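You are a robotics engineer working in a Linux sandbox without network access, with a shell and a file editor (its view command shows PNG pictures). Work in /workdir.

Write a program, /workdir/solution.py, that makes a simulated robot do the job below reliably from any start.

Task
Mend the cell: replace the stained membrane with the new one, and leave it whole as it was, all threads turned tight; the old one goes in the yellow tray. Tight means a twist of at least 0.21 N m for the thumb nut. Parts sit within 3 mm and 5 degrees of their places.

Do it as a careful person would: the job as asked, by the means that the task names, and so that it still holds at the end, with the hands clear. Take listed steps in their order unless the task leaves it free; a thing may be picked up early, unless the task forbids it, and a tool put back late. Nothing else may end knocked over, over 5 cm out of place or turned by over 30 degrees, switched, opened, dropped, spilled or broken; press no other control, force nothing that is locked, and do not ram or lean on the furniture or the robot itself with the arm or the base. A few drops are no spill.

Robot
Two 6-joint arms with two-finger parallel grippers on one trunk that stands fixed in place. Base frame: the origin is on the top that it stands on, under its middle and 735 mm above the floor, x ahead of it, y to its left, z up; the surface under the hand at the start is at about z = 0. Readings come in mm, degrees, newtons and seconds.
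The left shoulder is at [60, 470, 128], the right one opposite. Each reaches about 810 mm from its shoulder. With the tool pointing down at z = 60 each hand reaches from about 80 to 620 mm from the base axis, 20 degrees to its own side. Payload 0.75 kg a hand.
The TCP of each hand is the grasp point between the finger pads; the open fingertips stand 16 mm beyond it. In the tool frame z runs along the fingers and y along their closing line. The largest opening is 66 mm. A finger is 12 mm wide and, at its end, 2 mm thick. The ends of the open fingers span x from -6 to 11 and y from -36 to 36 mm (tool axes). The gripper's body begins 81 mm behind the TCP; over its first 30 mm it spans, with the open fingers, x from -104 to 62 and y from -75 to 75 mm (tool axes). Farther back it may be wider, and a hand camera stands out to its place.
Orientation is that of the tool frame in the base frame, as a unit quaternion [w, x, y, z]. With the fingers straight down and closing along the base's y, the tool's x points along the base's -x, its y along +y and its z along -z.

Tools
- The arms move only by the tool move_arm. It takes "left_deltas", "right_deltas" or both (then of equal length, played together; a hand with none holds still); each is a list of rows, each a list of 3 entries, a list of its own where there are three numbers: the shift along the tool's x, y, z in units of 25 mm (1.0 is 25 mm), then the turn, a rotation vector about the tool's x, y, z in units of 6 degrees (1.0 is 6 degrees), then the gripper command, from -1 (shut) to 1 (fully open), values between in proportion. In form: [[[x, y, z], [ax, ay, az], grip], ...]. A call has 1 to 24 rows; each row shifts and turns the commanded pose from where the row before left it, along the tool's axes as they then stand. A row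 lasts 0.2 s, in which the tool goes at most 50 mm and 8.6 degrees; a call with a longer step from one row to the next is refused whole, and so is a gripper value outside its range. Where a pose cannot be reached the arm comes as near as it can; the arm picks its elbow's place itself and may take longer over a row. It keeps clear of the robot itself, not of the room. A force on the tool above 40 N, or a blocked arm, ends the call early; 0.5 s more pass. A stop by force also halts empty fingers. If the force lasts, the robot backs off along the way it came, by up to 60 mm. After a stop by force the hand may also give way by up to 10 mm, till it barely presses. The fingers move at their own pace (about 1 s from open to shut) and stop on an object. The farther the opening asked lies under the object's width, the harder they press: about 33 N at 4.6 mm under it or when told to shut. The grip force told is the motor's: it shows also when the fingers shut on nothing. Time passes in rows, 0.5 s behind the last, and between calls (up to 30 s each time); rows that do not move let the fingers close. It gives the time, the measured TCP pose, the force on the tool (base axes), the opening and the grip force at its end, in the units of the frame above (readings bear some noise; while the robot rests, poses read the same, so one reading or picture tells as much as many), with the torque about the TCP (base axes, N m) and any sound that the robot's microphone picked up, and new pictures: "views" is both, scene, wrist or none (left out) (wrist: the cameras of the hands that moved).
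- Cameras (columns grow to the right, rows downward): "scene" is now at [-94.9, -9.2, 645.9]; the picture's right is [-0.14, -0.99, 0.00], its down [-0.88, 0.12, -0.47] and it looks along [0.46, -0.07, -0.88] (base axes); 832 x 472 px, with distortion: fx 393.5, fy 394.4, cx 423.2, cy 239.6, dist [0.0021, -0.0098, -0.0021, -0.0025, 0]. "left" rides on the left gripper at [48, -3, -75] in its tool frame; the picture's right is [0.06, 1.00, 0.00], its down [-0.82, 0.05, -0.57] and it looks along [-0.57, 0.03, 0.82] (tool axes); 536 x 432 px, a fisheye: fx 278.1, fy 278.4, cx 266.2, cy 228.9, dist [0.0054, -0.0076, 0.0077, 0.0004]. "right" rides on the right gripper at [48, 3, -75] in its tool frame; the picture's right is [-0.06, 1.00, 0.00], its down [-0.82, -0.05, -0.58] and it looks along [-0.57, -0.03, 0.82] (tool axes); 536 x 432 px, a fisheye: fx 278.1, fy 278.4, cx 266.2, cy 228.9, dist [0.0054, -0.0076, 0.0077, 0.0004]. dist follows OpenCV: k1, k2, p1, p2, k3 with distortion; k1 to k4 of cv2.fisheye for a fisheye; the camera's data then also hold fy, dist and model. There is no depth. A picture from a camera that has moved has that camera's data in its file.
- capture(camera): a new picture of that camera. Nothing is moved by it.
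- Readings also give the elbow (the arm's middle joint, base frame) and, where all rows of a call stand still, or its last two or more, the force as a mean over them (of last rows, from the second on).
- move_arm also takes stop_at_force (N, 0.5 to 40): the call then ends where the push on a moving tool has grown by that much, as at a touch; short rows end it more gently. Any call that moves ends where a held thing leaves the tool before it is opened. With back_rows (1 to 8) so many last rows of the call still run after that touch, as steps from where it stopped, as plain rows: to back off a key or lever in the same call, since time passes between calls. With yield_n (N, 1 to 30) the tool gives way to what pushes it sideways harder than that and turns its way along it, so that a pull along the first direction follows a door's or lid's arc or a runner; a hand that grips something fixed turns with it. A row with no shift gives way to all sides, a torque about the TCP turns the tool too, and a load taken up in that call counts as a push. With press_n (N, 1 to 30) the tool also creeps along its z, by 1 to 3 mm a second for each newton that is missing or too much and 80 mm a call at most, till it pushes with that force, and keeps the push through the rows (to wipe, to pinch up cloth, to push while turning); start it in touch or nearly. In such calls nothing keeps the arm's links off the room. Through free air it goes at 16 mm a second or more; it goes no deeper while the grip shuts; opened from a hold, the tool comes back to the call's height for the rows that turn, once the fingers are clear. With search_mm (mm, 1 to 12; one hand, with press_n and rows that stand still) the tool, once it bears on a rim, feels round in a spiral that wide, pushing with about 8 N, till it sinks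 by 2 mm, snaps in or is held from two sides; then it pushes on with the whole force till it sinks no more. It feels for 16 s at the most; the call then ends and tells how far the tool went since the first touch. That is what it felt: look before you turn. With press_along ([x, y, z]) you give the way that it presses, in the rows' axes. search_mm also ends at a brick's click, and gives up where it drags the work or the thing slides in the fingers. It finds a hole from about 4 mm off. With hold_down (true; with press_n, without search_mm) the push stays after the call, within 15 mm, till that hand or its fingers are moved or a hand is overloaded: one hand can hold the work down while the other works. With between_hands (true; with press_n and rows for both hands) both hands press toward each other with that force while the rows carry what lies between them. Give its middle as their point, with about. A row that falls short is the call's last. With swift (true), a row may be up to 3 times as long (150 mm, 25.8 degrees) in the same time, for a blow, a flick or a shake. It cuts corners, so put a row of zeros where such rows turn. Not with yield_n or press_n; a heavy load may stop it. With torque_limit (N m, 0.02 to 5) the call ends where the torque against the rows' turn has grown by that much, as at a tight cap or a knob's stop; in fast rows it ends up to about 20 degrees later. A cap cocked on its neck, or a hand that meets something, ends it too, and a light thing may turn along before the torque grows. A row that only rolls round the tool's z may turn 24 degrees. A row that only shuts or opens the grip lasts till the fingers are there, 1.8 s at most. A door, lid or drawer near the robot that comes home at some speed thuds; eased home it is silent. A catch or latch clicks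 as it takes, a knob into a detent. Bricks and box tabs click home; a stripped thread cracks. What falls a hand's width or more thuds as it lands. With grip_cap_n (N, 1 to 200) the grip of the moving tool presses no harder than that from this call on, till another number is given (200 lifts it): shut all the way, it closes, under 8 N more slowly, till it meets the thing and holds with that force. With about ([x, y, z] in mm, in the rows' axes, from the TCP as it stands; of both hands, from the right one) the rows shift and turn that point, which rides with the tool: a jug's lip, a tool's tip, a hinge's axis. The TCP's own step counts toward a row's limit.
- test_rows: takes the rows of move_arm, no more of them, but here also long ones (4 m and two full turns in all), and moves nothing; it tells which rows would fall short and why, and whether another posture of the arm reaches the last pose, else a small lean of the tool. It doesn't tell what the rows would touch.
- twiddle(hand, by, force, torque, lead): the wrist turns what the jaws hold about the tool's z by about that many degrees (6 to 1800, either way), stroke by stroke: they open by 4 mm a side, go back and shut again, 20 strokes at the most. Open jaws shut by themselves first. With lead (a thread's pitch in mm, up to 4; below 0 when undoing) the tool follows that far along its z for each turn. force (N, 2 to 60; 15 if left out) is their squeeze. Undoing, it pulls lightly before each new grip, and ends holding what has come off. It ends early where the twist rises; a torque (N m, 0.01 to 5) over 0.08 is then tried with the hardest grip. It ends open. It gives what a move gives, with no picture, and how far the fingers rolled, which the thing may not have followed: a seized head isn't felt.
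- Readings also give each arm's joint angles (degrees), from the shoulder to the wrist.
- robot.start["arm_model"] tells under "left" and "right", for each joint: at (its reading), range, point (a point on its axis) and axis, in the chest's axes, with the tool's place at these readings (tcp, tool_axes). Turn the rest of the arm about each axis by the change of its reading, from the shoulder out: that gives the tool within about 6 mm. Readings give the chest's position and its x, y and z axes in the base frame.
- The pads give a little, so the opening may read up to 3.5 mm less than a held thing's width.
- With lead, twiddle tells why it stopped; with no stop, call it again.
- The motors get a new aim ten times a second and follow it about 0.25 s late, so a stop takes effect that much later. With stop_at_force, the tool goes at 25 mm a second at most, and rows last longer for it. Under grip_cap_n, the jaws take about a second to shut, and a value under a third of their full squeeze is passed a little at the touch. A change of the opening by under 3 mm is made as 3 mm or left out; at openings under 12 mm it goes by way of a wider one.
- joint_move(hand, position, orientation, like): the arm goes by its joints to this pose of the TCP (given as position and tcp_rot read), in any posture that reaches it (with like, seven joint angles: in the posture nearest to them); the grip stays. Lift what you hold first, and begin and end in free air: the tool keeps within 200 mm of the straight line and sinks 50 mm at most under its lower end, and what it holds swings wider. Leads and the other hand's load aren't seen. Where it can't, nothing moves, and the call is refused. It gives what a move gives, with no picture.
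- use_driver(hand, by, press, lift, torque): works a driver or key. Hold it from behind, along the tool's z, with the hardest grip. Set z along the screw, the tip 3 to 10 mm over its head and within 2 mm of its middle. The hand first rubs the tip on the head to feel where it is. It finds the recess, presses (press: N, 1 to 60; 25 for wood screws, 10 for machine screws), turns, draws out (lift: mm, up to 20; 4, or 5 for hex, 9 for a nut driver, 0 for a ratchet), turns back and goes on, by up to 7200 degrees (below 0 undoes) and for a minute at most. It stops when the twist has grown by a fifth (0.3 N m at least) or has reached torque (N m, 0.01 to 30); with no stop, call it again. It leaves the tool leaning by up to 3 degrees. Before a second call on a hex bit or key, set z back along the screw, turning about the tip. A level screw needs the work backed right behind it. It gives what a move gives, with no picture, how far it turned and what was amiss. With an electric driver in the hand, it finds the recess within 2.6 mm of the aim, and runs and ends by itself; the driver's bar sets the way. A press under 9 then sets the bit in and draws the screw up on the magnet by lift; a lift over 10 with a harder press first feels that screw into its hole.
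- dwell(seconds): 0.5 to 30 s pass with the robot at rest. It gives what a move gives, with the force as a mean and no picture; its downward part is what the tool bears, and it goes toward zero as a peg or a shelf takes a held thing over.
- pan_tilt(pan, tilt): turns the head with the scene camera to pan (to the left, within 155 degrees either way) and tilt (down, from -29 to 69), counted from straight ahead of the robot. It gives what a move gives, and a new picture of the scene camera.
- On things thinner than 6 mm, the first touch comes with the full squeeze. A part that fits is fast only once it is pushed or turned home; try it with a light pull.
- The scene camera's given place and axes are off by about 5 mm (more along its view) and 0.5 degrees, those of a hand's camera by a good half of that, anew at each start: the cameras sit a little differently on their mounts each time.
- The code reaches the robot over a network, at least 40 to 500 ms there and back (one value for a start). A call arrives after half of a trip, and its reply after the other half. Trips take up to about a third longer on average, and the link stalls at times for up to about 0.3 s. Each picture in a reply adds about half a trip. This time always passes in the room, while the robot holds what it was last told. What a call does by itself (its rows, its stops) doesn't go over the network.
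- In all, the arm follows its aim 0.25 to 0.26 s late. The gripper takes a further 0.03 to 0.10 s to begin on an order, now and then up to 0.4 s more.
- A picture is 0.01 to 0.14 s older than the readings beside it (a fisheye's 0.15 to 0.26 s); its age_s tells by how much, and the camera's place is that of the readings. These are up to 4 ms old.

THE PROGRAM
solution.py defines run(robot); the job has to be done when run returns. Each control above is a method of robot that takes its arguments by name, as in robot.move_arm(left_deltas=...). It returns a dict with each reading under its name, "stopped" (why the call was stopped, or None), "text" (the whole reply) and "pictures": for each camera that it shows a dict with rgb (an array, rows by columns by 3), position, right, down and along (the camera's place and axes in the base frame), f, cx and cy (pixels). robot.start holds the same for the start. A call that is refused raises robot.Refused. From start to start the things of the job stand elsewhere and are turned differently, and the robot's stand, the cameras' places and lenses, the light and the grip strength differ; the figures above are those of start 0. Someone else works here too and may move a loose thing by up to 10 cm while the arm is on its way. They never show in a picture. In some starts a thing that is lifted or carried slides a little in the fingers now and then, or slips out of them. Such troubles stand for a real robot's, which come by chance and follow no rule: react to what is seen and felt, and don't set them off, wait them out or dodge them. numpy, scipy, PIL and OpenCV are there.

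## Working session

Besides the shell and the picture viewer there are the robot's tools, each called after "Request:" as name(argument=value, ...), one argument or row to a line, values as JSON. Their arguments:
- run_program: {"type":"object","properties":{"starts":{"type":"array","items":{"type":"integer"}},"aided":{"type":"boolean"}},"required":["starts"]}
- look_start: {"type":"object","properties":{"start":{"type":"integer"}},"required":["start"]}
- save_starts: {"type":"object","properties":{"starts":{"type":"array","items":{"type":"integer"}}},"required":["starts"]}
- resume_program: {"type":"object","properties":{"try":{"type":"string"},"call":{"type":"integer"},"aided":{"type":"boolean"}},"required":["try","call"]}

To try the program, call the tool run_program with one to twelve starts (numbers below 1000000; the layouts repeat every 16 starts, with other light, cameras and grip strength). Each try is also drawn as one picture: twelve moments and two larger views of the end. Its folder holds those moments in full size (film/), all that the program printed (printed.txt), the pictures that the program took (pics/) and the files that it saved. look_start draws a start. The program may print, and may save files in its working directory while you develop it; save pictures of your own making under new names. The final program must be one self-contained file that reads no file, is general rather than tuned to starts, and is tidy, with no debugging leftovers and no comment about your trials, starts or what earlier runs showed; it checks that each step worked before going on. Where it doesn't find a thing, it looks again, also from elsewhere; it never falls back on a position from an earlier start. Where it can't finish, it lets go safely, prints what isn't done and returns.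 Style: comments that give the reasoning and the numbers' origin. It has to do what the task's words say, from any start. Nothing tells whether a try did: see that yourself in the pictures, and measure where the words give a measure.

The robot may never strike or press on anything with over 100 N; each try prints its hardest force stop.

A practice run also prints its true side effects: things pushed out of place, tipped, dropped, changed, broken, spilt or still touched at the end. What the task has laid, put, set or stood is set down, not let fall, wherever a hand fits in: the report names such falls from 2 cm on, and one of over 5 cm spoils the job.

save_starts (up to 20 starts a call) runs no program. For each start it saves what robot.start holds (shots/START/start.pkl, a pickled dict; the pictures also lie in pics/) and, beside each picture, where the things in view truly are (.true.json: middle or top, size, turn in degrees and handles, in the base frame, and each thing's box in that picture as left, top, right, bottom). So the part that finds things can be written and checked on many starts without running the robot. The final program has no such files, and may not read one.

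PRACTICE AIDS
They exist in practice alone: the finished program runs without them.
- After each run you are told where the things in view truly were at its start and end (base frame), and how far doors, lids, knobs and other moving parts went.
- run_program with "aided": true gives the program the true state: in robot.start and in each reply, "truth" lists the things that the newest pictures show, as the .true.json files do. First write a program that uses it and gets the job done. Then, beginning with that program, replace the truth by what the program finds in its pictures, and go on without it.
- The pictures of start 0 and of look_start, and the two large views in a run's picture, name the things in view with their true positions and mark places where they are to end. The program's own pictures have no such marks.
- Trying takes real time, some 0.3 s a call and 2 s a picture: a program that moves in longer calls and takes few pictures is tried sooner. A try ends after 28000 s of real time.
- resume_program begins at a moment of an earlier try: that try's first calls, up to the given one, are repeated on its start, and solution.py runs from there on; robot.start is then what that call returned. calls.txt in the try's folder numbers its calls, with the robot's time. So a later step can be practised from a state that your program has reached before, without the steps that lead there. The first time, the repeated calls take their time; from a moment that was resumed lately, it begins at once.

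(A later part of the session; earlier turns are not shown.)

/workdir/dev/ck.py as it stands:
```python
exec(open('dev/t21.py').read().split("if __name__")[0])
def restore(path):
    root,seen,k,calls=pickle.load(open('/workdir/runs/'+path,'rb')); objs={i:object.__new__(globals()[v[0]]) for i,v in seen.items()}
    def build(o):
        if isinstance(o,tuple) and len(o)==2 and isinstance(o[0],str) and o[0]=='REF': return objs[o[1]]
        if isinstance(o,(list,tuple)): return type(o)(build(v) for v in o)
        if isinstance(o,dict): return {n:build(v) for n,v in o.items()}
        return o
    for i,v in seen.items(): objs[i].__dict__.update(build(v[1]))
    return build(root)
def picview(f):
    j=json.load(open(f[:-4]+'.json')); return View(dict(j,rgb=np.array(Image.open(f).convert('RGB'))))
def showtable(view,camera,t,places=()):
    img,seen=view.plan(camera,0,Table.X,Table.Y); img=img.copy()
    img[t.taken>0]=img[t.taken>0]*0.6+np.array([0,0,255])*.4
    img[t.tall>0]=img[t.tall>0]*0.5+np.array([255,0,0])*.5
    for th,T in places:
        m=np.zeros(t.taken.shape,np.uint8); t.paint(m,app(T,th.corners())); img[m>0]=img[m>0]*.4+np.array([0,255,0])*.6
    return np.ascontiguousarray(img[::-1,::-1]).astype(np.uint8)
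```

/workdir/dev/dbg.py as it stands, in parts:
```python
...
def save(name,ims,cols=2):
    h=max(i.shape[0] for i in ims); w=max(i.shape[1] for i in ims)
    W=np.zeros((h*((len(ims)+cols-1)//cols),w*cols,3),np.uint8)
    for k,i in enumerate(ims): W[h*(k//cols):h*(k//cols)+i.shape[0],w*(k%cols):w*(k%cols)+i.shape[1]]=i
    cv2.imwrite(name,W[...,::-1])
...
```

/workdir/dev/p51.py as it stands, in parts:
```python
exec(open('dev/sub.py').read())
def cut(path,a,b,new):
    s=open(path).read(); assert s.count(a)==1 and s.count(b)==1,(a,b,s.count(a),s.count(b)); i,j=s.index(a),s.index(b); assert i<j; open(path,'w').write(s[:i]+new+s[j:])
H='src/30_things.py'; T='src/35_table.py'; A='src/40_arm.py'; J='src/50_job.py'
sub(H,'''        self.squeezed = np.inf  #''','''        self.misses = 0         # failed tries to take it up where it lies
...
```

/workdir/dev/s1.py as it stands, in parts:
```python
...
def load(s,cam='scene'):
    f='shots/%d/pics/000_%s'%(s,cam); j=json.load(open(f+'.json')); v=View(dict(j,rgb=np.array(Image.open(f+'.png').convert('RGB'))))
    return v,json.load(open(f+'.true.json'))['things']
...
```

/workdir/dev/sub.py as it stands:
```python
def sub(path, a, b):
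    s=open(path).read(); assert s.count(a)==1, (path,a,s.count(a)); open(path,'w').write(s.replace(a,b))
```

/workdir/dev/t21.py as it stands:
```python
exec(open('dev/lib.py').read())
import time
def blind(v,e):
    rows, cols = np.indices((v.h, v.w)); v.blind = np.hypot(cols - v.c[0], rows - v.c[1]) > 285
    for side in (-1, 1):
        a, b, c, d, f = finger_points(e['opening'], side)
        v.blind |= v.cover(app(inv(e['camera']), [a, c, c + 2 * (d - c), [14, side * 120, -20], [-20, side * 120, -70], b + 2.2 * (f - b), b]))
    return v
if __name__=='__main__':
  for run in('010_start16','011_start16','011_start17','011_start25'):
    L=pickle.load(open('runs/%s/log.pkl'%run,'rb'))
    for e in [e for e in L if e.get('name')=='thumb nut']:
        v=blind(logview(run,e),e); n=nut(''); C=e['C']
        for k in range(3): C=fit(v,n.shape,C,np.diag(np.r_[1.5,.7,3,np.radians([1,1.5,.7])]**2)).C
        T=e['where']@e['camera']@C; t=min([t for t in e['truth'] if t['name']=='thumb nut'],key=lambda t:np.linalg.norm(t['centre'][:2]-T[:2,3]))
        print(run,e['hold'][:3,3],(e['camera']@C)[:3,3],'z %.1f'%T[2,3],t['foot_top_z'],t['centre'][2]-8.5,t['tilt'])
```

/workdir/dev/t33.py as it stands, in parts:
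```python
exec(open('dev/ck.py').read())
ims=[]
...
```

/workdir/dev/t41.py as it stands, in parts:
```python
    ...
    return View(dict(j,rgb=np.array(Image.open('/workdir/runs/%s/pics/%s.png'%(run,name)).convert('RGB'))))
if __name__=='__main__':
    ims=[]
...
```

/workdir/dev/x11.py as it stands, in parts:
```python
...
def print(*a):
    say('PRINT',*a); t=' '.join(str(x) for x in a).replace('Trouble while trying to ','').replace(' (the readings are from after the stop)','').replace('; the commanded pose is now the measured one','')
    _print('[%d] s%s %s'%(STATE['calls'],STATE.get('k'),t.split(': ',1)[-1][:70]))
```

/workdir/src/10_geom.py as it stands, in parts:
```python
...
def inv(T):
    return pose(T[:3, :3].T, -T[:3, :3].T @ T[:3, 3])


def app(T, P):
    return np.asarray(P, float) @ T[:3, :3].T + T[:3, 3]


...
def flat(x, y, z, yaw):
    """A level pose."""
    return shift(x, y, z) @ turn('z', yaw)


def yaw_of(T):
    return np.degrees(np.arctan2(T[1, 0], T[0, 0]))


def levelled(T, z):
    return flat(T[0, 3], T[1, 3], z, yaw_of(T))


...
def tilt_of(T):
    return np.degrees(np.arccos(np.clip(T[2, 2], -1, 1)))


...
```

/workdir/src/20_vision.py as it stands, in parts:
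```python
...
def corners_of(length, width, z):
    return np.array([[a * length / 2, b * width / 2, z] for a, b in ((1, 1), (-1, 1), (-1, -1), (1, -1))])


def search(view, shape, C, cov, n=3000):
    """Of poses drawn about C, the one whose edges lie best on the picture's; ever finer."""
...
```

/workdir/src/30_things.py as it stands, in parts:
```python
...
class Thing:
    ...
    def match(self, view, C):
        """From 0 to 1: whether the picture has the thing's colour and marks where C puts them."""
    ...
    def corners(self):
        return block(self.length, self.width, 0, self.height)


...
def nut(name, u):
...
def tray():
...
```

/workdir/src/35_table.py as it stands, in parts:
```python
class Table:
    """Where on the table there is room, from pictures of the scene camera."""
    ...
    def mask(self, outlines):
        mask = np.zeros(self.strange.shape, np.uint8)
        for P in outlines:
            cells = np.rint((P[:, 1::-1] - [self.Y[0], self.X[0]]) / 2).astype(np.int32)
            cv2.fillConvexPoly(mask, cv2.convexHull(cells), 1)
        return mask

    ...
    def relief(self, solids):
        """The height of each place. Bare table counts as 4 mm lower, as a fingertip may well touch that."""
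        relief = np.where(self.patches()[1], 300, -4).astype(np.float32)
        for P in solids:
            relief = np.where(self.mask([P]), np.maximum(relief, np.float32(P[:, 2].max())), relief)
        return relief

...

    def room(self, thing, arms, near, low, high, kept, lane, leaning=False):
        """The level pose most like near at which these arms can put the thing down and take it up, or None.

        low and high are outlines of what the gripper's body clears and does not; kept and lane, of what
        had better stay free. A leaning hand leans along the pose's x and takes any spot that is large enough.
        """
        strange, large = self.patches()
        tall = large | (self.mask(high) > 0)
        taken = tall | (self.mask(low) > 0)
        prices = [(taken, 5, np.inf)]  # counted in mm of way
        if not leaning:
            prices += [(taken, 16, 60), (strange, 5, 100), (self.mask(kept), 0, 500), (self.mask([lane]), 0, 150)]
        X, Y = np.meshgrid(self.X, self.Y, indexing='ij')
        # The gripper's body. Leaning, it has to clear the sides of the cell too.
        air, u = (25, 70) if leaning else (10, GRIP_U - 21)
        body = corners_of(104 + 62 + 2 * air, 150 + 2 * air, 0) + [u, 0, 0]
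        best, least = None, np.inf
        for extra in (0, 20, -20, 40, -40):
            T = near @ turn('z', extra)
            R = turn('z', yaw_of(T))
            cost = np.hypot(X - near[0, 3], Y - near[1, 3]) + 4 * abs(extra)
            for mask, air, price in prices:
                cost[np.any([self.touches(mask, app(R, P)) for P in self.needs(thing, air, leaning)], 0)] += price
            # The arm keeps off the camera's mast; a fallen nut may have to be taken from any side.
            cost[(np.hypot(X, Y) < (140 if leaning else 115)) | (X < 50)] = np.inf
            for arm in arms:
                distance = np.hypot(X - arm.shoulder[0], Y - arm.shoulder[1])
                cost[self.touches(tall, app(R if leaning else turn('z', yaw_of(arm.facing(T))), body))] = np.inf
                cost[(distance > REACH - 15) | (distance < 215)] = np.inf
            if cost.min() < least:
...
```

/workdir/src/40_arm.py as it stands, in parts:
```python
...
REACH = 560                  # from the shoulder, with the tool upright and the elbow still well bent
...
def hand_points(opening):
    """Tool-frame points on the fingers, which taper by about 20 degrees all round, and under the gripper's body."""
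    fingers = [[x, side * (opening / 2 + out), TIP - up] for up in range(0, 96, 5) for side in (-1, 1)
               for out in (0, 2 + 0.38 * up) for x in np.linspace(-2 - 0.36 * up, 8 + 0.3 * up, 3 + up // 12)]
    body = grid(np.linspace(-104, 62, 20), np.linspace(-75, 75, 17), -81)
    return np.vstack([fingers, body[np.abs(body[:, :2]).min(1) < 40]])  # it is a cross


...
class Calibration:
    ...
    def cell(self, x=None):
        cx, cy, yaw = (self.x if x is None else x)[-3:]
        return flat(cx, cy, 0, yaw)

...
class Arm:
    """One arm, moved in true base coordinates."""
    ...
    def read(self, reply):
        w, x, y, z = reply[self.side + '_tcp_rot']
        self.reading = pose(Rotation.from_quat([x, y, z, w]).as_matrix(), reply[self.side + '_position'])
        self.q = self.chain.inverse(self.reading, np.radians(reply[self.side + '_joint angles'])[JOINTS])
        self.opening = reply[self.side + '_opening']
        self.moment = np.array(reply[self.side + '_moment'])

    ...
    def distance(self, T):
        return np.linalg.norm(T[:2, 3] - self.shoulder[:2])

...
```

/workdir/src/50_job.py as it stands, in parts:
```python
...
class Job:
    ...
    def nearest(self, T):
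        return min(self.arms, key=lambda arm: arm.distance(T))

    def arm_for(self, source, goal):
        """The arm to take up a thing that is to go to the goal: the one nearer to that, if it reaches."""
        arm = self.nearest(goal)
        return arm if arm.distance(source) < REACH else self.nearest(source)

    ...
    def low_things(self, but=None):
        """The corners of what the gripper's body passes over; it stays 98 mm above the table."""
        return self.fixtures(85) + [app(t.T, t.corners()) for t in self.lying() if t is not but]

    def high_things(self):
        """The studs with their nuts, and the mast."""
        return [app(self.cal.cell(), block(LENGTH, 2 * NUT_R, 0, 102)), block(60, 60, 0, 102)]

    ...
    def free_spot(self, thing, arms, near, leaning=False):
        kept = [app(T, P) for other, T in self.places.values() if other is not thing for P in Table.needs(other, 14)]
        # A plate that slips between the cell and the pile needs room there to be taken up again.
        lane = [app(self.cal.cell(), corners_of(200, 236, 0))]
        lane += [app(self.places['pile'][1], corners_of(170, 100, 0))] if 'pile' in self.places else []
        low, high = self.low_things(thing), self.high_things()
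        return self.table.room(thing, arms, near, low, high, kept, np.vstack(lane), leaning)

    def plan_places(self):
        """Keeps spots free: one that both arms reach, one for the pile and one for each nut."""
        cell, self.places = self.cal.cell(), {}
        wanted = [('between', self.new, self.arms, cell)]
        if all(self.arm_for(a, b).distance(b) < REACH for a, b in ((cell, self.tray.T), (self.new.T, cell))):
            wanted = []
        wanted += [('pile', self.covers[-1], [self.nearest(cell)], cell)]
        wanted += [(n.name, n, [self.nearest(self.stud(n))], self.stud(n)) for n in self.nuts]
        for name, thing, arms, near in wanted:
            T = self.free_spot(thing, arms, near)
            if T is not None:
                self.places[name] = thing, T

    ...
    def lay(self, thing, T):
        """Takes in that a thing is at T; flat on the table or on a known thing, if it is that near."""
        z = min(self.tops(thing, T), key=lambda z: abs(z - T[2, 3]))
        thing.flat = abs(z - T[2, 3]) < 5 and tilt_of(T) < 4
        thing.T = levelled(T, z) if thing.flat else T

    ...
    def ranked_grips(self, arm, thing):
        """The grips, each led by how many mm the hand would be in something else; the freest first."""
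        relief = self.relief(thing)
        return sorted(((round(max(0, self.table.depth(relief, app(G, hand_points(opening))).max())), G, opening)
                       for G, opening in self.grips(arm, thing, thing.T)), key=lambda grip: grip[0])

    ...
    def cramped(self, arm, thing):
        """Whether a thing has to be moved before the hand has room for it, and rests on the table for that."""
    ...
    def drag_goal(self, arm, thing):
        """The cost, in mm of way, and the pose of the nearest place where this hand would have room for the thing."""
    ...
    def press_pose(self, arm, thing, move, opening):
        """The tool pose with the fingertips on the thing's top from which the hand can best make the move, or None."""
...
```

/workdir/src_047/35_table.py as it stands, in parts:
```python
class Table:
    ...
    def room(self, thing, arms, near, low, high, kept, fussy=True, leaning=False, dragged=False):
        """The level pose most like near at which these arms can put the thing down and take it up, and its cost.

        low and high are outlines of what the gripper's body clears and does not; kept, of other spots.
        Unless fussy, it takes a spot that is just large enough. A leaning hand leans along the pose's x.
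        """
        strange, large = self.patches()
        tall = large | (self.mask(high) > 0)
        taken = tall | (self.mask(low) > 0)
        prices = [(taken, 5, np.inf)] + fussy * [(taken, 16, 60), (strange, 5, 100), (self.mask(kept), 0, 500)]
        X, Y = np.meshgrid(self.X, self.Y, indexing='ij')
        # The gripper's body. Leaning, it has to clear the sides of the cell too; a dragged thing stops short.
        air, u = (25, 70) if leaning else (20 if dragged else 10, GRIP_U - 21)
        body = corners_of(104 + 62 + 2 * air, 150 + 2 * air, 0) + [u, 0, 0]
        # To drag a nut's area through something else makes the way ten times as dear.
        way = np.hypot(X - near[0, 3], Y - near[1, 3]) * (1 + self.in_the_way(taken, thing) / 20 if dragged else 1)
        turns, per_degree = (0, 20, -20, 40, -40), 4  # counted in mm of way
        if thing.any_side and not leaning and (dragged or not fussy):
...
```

```bash
cd /workdir; cat > dev/t50.py <<'EOF'
exec(open('dev/ck.py').read())
import re,sys,time
Arm.reaches=lambda s,*a: all(np.hypot(*T[:2,3])>60 and s.distance(T)>175 for T in a)
def cases(run):
    L=pickle.load(open('runs/%s/log.pkl'%run,'rb')); out=[]; k=None; armed=False
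    for l in open('runs/%s/log.txt'%run):
        m=re.search(r'STEP (\d+)',l)
        if m: k=int(m.group(1)); done=False
        if 'LET GO' in l: armed=True
        m=re.match(r'\[(\d+) \d+\]   lay ([a-z ]+) \[([^\]]*)\] yaw (\S+) tilt (\S+)',l)
        if m and armed:
            call=int(m.group(1)); p=np.array(m.group(3).split(),float)
            T=flat(*p,float(m.group(4)))
            if float(m.group(5))>=4:
                es=[e for e in L if e['call']>=call and e['tag']=='thing' and e['ok']]
                if es and np.linalg.norm((es[0]['where']@es[0]['camera']@es[0]['C'])[:3,3]-p)<12: T=es[0]['where']@es[0]['camera']@es[0]['C']
            out.append((k,m.group(2),T)); armed=False
    return out
def pic(job,thing,polys,title):
    r=job.relief(thing); im=cv2.applyColorMap(np.uint8(np.clip((r+4)*2.4,0,255)),cv2.COLORMAP_BONE)[...,::-1].copy()
    im=cv2.resize(im,None,fx=2,fy=2,interpolation=cv2.INTER_NEAREST)
    for P,col in polys:
        c=np.rint(P[:,1::-1]-[Table.Y[0],Table.X[0]]).astype(np.int32); cv2.polylines(im,[cv2.convexHull(c)],True,col,1)
    im=np.ascontiguousarray(im[::-1,::-1][60:470,130:790]); cv2.putText(im,title,(4,14),0,0.45,(255,255,0),1); return cv2.resize(im,None,fx=.75,fy=.75,interpolation=cv2.INTER_AREA)
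def prep(run,k):
    job=restore('%s/ck_%d.pkl'%(run,k))
    for t in [job.old,job.new,job.tray]+job.covers+job.nuts: t.misses=0
    return job
def trial(job,thing,title):
    arm=job.arm_for(thing.T,job.cal.cell()); t0=time.time()
    g=job.ranked_grips(arm,thing); cr=job.cramped(arm,thing); t1=time.time()
    polys=[(app(thing.T,thing.corners()),(255,0,0))]
    low=lambda G,o:[(app(G,P),(0,255,0)) for P in (lambda H:(H[(H[:,2]>-10)&(H[:,1]>0)],H[(H[:,2]>-10)&(H[:,1]<0)]))(hand_points(o))]
    msg='%s %s depth %s cramped %s %.1fs'%(title,arm.side[0],[x[0] for x in g[:4]],cr,t1-t0)
    if cr:
        for a in job.arms:
            if a.distance(thing.T)>=REACH: continue
            t1=time.time(); c,T=job.drag_goal(a,thing); msg+=' | %s cost %.0f %.1fs'%(a.side[0],c,time.time()-t1)
            if T is not None:
                move=T@inv(levelled(thing.T,0)); t1=time.time(); G=job.press_pose(a,thing,move,20)
                msg+=' way %s turn %.0f press %s %.1fs'%((T-thing.T)[:2,3].round(),yaw_of(move),None if G is None else (G[:3,3].round(),round(180-tilt_of(G))),time.time()-t1)
                polys.append((app(T,thing.corners()),(255,128,0) if a is arm else (255,0,255)))
                if G is not None and a is arm: polys+=low(G,20)
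    else: polys+=low(*g[0][1:])
    print(msg); return pic(job,thing,polys,title)
if __name__=='__main__':
    ims=[]
    for s in sys.argv[1:]:
        run='049_start'+s
        for k,name,T in cases(run):
            job=prep(run,k); thing=next(t for t in [job.old,job.new]+job.covers if t.name==name)
            if thing in job.stack: job.stack.remove(thing)
            job.lay(thing,T)
            ims.append(trial(job,thing,'%s s%d %s tilt %.0f'%(s,k,name,tilt_of(thing.T))))
    save('dev/m.png',ims,4)
EOF
python3 dev/t50.py 1040 1041 1042 1044 1045 1049 1050
```

```text
1040 s7 stained membrane tilt 25 r depth [0, 0, 0, 0] cramped False 0.1s
1040 s8 new membrane tilt 8 r depth [0, 0, 0, 0] cramped False 0.1s
1040 s9 seal frame tilt 0 r depth [0, 0, 0, 0] cramped False 0.0s
1040 s10 feed spacer tilt 7 r depth [0, 0, 2, 2] cramped False 0.1s
1041 s4 cover block tilt 0 l depth [204, 204, 224, 229] cramped True 0.1s | l cost inf 11.8s | r cost 62 2.9s way [12.  0.] turn -0 press (array([ 87., -86.,  32.]), 0) 0.1s
1042 s4 cover block tilt 0 r depth [0, 0, 0, 0] cramped False 0.0s
1042 s8 new membrane tilt 21 r depth [45, 46, 50, 51] cramped True 0.1s | l cost 239 1.4s way [ -4. 112.] turn -0 press (array([258., -20.,  25.]), 0) 0.2s | r cost 2361 12.2s way [-172.  -48.] turn -0 press None 0.2s
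1044 s3 clamp plate tilt 0 l depth [0, 0, 0, 0] cramped False 0.1s
1044 s4 cover block tilt 0 l depth [0, 0, 0, 0] cramped False 0.0s
1044 s5 feed spacer tilt 0 l depth [0, 0, 0, 0] cramped False 0.1s
1045 s5 feed spacer tilt 0 r depth [0, 0, 0, 0] cramped False 0.0s
1045 s6 seal frame tilt 0 r depth [0, 0, 0, 0] cramped False 0.0s
1045 s7 stained membrane tilt 39 r depth [79, 79, 79, 81] cramped True 0.1s | r cost 1455 8.3s way [-128.  -24.] turn 0 press (array([ 206., -117.,   33.]), 25) 0.1s
1045 s8 new membrane tilt 0 r depth [0, 0, 0, 0] cramped False 0.0s
1049 s3 clamp plate tilt 15 l depth [0, 0, 0, 0] cramped False 0.1s
1050 s3 clamp plate tilt 6 r depth [7, 12, 13, 13] cramped True 0.1s | r cost 52 2.2s way [-20.  24.] turn -0 press (array([233., -72.,  30.]), 0) 0.1s
1050 s4 cover block tilt 11 r depth [0, 0, 0, 0] cramped False 0.1s
```

View /workdir/dev/m.png

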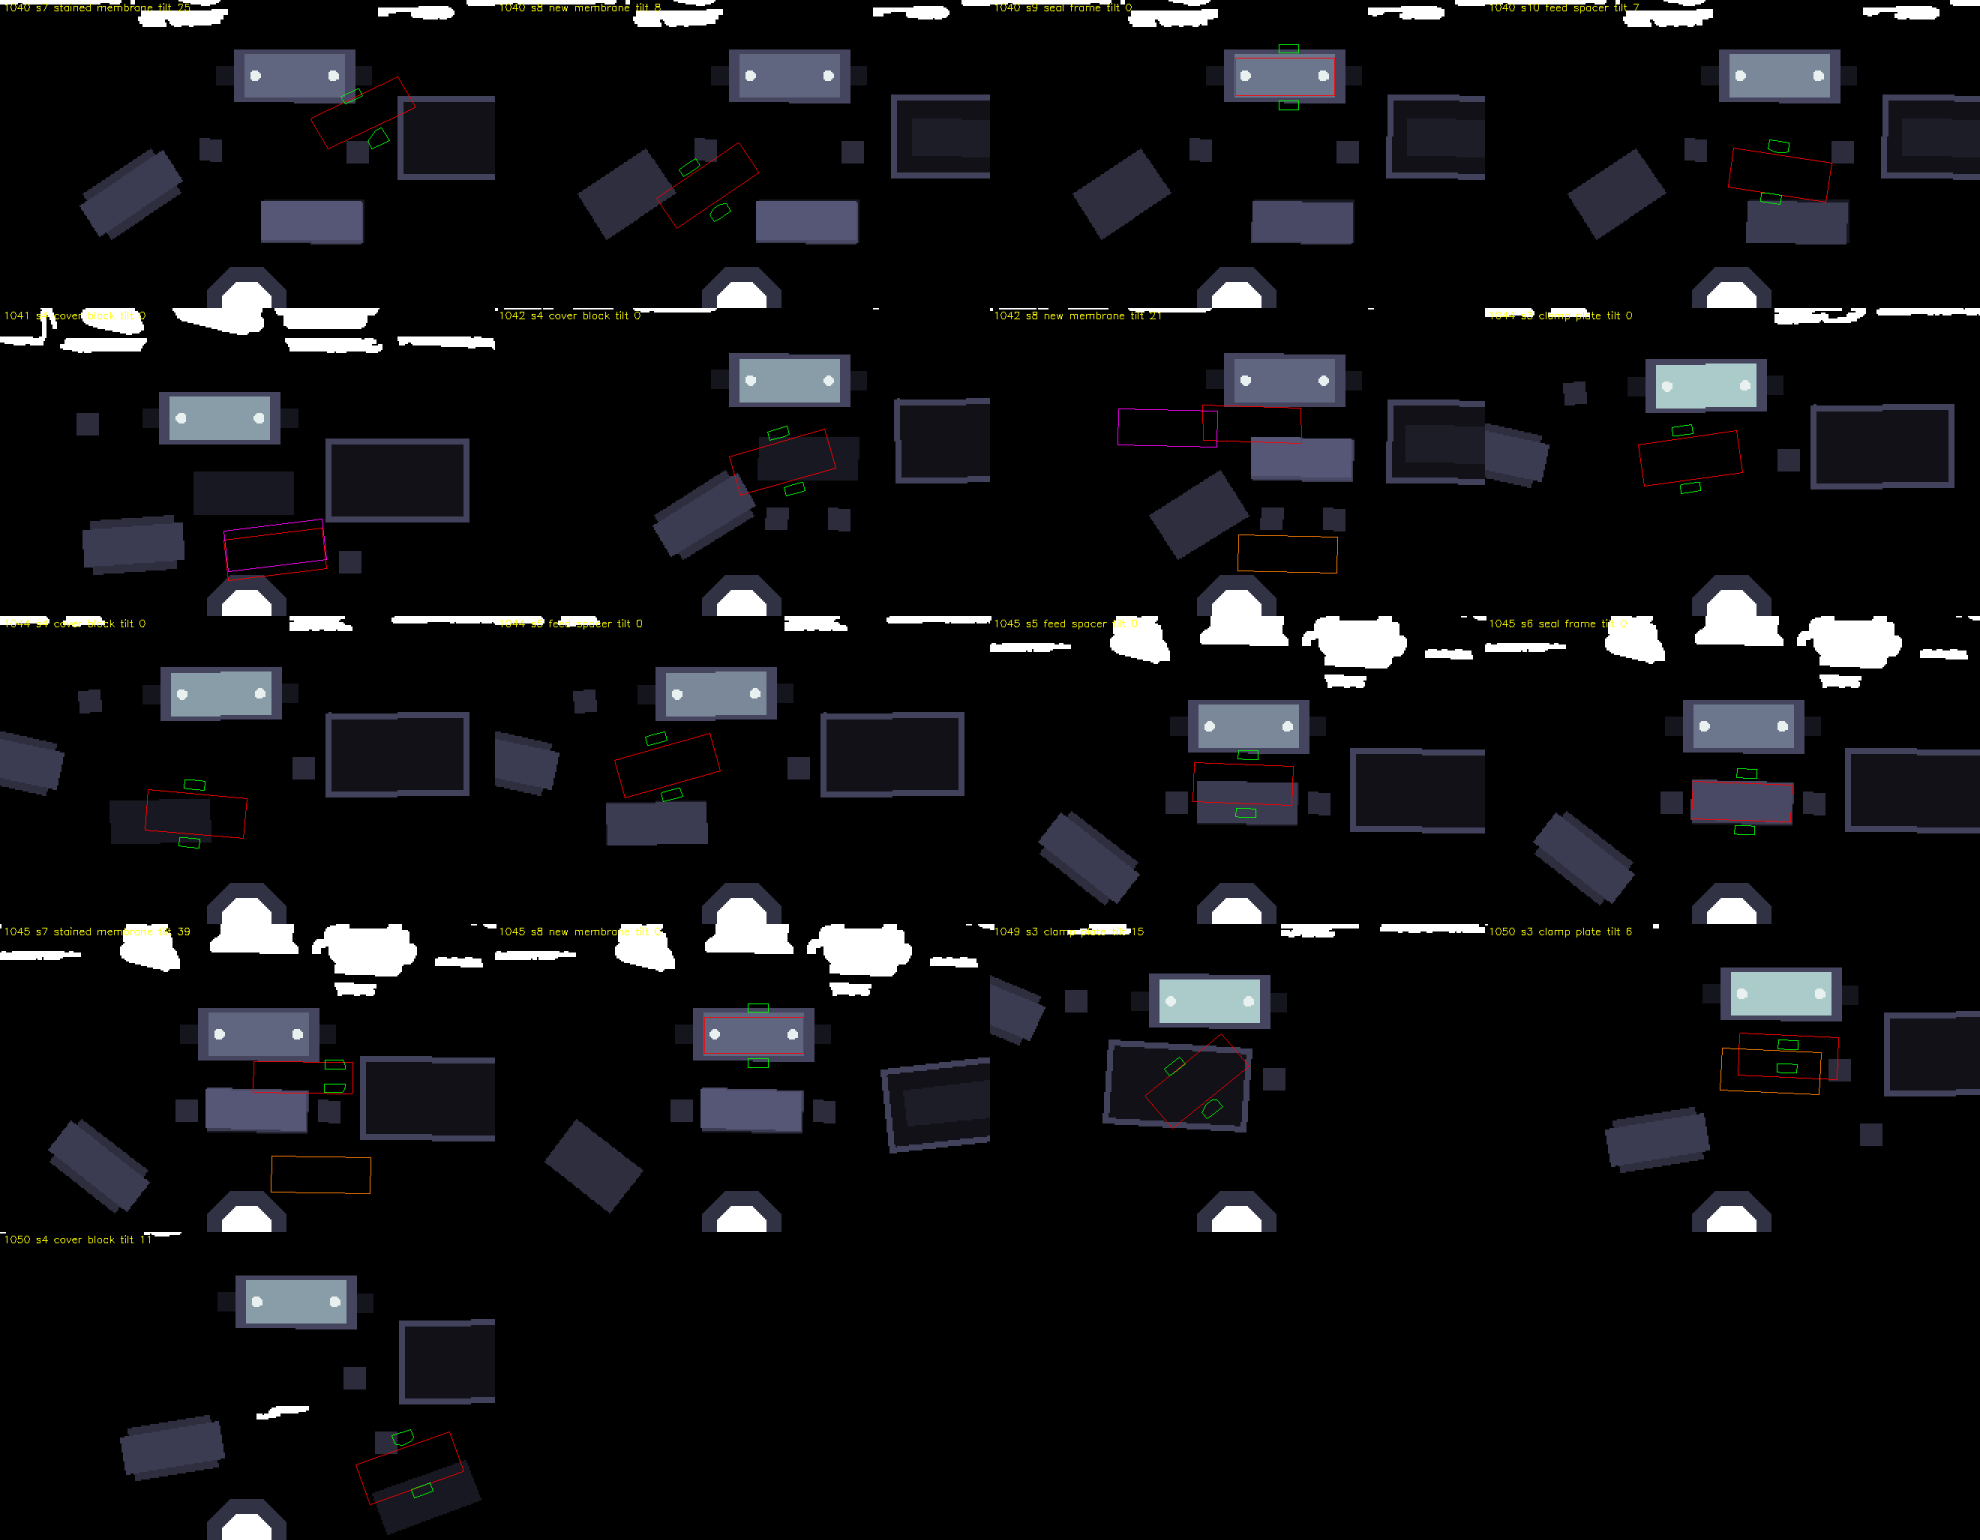

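```bash
cd /workdir; ls -d runs/*/ck_1.pkl | awk -F/ '{print $2}' | tail -60 | tr '\n' ' '; cat > dev/t51.py <<'EOF'
exec(open('dev/t50.py').read().split("if __name__")[0])
import glob
runs={}
for f in sorted(glob.glob('runs/*/ck_1.pkl')):
    r=f.split('/')[1]; runs[int(r.split('start')[1])%16]=r
ims=[]
for l in sorted(runs):
    job=prep(runs[l],1); old=dict(job.places); t0=time.time(); job.plan_places()
    polys=[(app(T,t.corners()),(90,90,255)) for t,T in old.values()]+[(app(T,t.corners()),(0,255,0) if n!='between' else (255,255,0)) for n,(t,T) in job.places.items()]
    print(l,runs[l],list(job.places),'%.1f'%(time.time()-t0),[round(job.nearest(job.cal.cell()).distance(T)) for t,T in job.places.values()])
    ims.append(pic(job,None,polys,'layout %d'%l))
save('dev/m.png',ims,4)
EOF
python3 dev/t51.py
```

```text
015_start3 015_start5 015_start6 015_start7 015_start8 029_start32 029_start33 029_start34 029_start35 029_start36 029_start38 029_start39 029_start40 029_start42 029_start46 035_start106 035_start115 035_start142 035_start154 035_start155 035_start178 035_start193 035_start32 035_start44 035_start47 040_start1012 041_start1005 041_start1012 041_start1013 041_start1014 041_start1015 041_start1016 041_start1017 041_start1018 041_start1019 041_start1020 041_start1022 041_start1023 045_start1012 045_start1014 045_start1020 045_start1024 045_start1026 045_start1027 045_start1029 045_start1031 045_start1032 045_start1033 045_start1037 049_start1040 049_start1041 049_start1042 049_start1043 049_start1044 049_start1045 049_start1046 049_start1048 049_start1049 049_start1050 049_start2013 0 049_start1040 ['between', 'pile', 'first thumb nut', 'second thumb nut'] 3.9 [414, 312, 542, 505]
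1 049_start1041 ['pile', 'first thumb nut', 'second thumb nut'] 2.7 [320, 239, 562]
2 049_start1042 ['pile', 'first thumb nut', 'second thumb nut'] 2.7 [378, 277, 234]
3 049_start1043 ['between', 'pile', 'first thumb nut', 'second thumb nut'] 4.0 [418, 314, 219, 508]
4 049_start1044 ['between', 'pile', 'first thumb nut', 'second thumb nut'] 3.9 [449, 348, 357, 546]
5 049_start1045 ['pile', 'first thumb nut', 'second thumb nut'] 2.6 [326, 581, 414]
6 049_start1046 ['between', 'pile', 'first thumb nut', 'second thumb nut'] 3.5 [444, 299, 542, 581]
7 045_start1031 ['pile', 'first thumb nut', 'second thumb nut'] 2.6 [326, 325, 564]
8 049_start1048 ['between', 'pile', 'first thumb nut', 'second thumb nut'] 3.9 [434, 351, 343, 530]
9 049_start1049 ['pile', 'first thumb nut', 'second thumb nut'] 2.8 [328, 354, 566]
10 049_start1050 ['between', 'pile', 'first thumb nut', 'second thumb nut'] 3.6 [414, 311, 545, 218]
11 041_start1019 ['pile', 'first thumb nut', 'second thumb nut'] 2.5 [324, 227, 614]
12 045_start1020 ['between', 'pile', 'first thumb nut', 'second thumb nut'] 3.4 [415, 327, 350, 505]
13 049_start2013 ['pile', 'first thumb nut', 'second thumb nut'] 3.1 [461, 590, 355]
14 041_start1022 ['between', 'pile', 'first thumb nut', 'second thumb nut'] 4.2 [443, 302, 331, 546]
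15 041_start1023 ['between', 'pile', 'first thumb nut', 'second thumb nut'] 4.3 [413, 313, 227, 521]
```

View /workdir/dev/m.png

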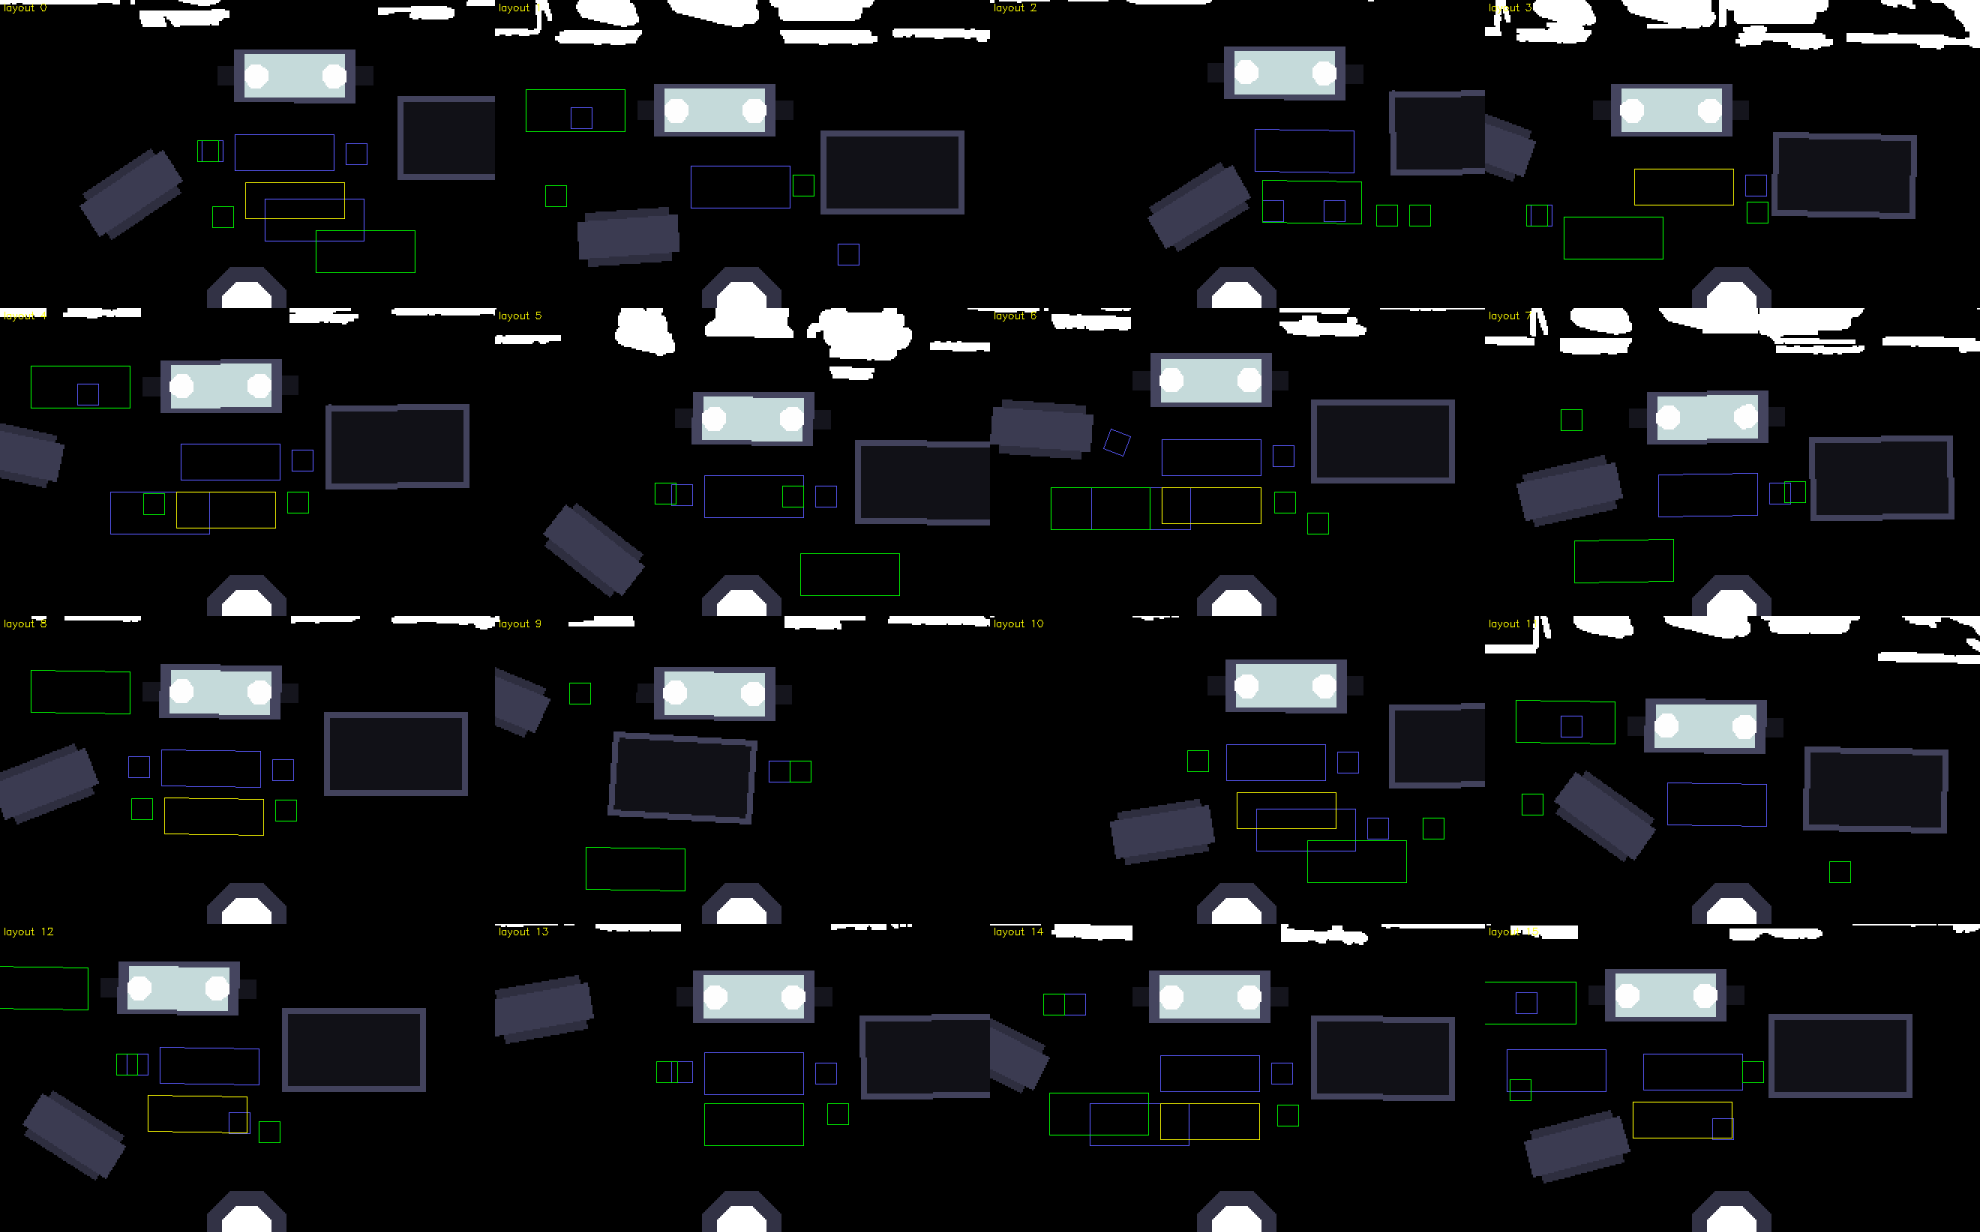

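```bash
cd /workdir; cat dev/sub.py; cat > dev/p52.py <<'EOF'
exec(open('dev/sub.py').read())
t='src/35_table.py'; j='src/50_job.py'
sub(t,"def room(self, thing, arms, near, low, high, kept, lane, leaning=False):","def room(self, thing, arms, near, low, high, kept, leaning=False):")
sub(t,"""        low and high are outlines of what the gripper's body clears and does not; kept and lane, of what
        had better stay free. A leaning hand leans along the pose's x and takes any spot that is large enough.
""","""        low and high are outlines of what the gripper's body clears and does not; kept, of other spots.
        A leaning hand leans along the pose's x and takes any spot that is large enough.
""")
sub(t,"(self.mask(kept), 0, 500), (self.mask([lane]), 0, 150)]","(self.mask(kept), 0, 500)]")
sub(t,"""            cost = np.hypot(X - near[0, 3], Y - near[1, 3]) + 4 * abs(extra)
""","""            cost = np.hypot(X - near[0, 3], Y - near[1, 3]) + 4 * abs(extra) + 2 * np.maximum(0, 110 - X)
""")
sub(j,"""        # A plate that slips between the cell and the pile needs room there to be taken up again.
        lane = [app(self.cal.cell(), corners_of(200, 236, 0))]
        lane += [app(self.places['pile'][1], corners_of(170, 100, 0))] if 'pile' in self.places else []
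        low, high = self.low_things(thing), self.high_things()
        return self.table.room(thing, arms, near, low, high, kept, np.vstack(lane), leaning)
""","""        return self.table.room(thing, arms, near, self.low_things(thing), self.high_things(), kept, leaning)
""")
sub(j,'''        """Keeps spots free: one that both arms reach, one for the pile and one for each nut."""
        cell, self.places = self.cal.cell(), {}
        wanted = [('between', self.new, self.arms, cell)]
        if all(self.arm_for(a, b).distance(b) < REACH for a, b in ((cell, self.tray.T), (self.new.T, cell))):
            wanted = []
        wanted += [('pile', self.covers[-1], [self.nearest(cell)], cell)]
''','''        """Keeps spots free: one that both arms reach, one for the pile and one for each nut.

        The first lies right before the cell, so that a plate that slips there is not wedged in by the pile.
        """
        cell, self.places = self.cal.cell(), {}
        wanted = [('between', self.new, self.arms, cell), ('pile', self.covers[-1], [self.nearest(cell)], cell)]
''')
EOF
python3 dev/p52.py; python3 dev/t51.py
```

```text
def sub(path, a, b):
    s=open(path).read(); assert s.count(a)==1, (path,a,s.count(a)); open(path,'w').write(s.replace(a,b))
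0 049_start1040 ['between', 'pile', 'first thumb nut', 'second thumb nut'] 3.6 [444, 384, 537, 354]
1 049_start1041 ['between', 'pile', 'first thumb nut', 'second thumb nut'] 3.6 [467, 320, 245, 562]
2 049_start1042 ['between', 'pile', 'first thumb nut', 'second thumb nut'] 3.6 [431, 282, 541, 351]
3 049_start1043 ['between', 'pile', 'first thumb nut', 'second thumb nut'] 3.4 [418, 266, 512, 375]
4 049_start1044 ['between', 'pile', 'first thumb nut', 'second thumb nut'] 2.8 [471, 362, 348, 564]
5 049_start1045 ['between', 'pile', 'first thumb nut', 'second thumb nut'] 2.9 [478, 326, 573, 384]
6 049_start1046 ['between', 'pile', 'first thumb nut', 'second thumb nut'] 2.8 [461, 352, 354, 553]
7 045_start1031 ['between', 'pile', 'first thumb nut', 'second thumb nut'] 2.8 [461, 281, 368, 556]
8 049_start1048 ['between', 'pile', 'first thumb nut', 'second thumb nut'] 2.7 [447, 351, 358, 538]
9 049_start1049 ['pile', 'first thumb nut', 'second thumb nut'] 2.7 [242, 354, 539]
10 049_start1050 ['between', 'pile', 'first thumb nut', 'second thumb nut'] 2.3 [445, 383, 357, 289]
11 041_start1019 ['between', 'pile', 'first thumb nut', 'second thumb nut'] 2.3 [459, 324, 241, 553]
12 045_start1020 ['between', 'pile', 'first thumb nut', 'second thumb nut'] 2.6 [450, 327, 362, 468]
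13 049_start2013 ['between', 'pile', 'first thumb nut', 'second thumb nut'] 2.8 [478, 418, 571, 388]
14 041_start1022 ['between', 'pile', 'first thumb nut', 'second thumb nut'] 2.8 [459, 350, 351, 551]
15 041_start1023 ['between', 'pile', 'first thumb nut', 'second thumb nut'] 3.0 [445, 282, 313, 464]
```

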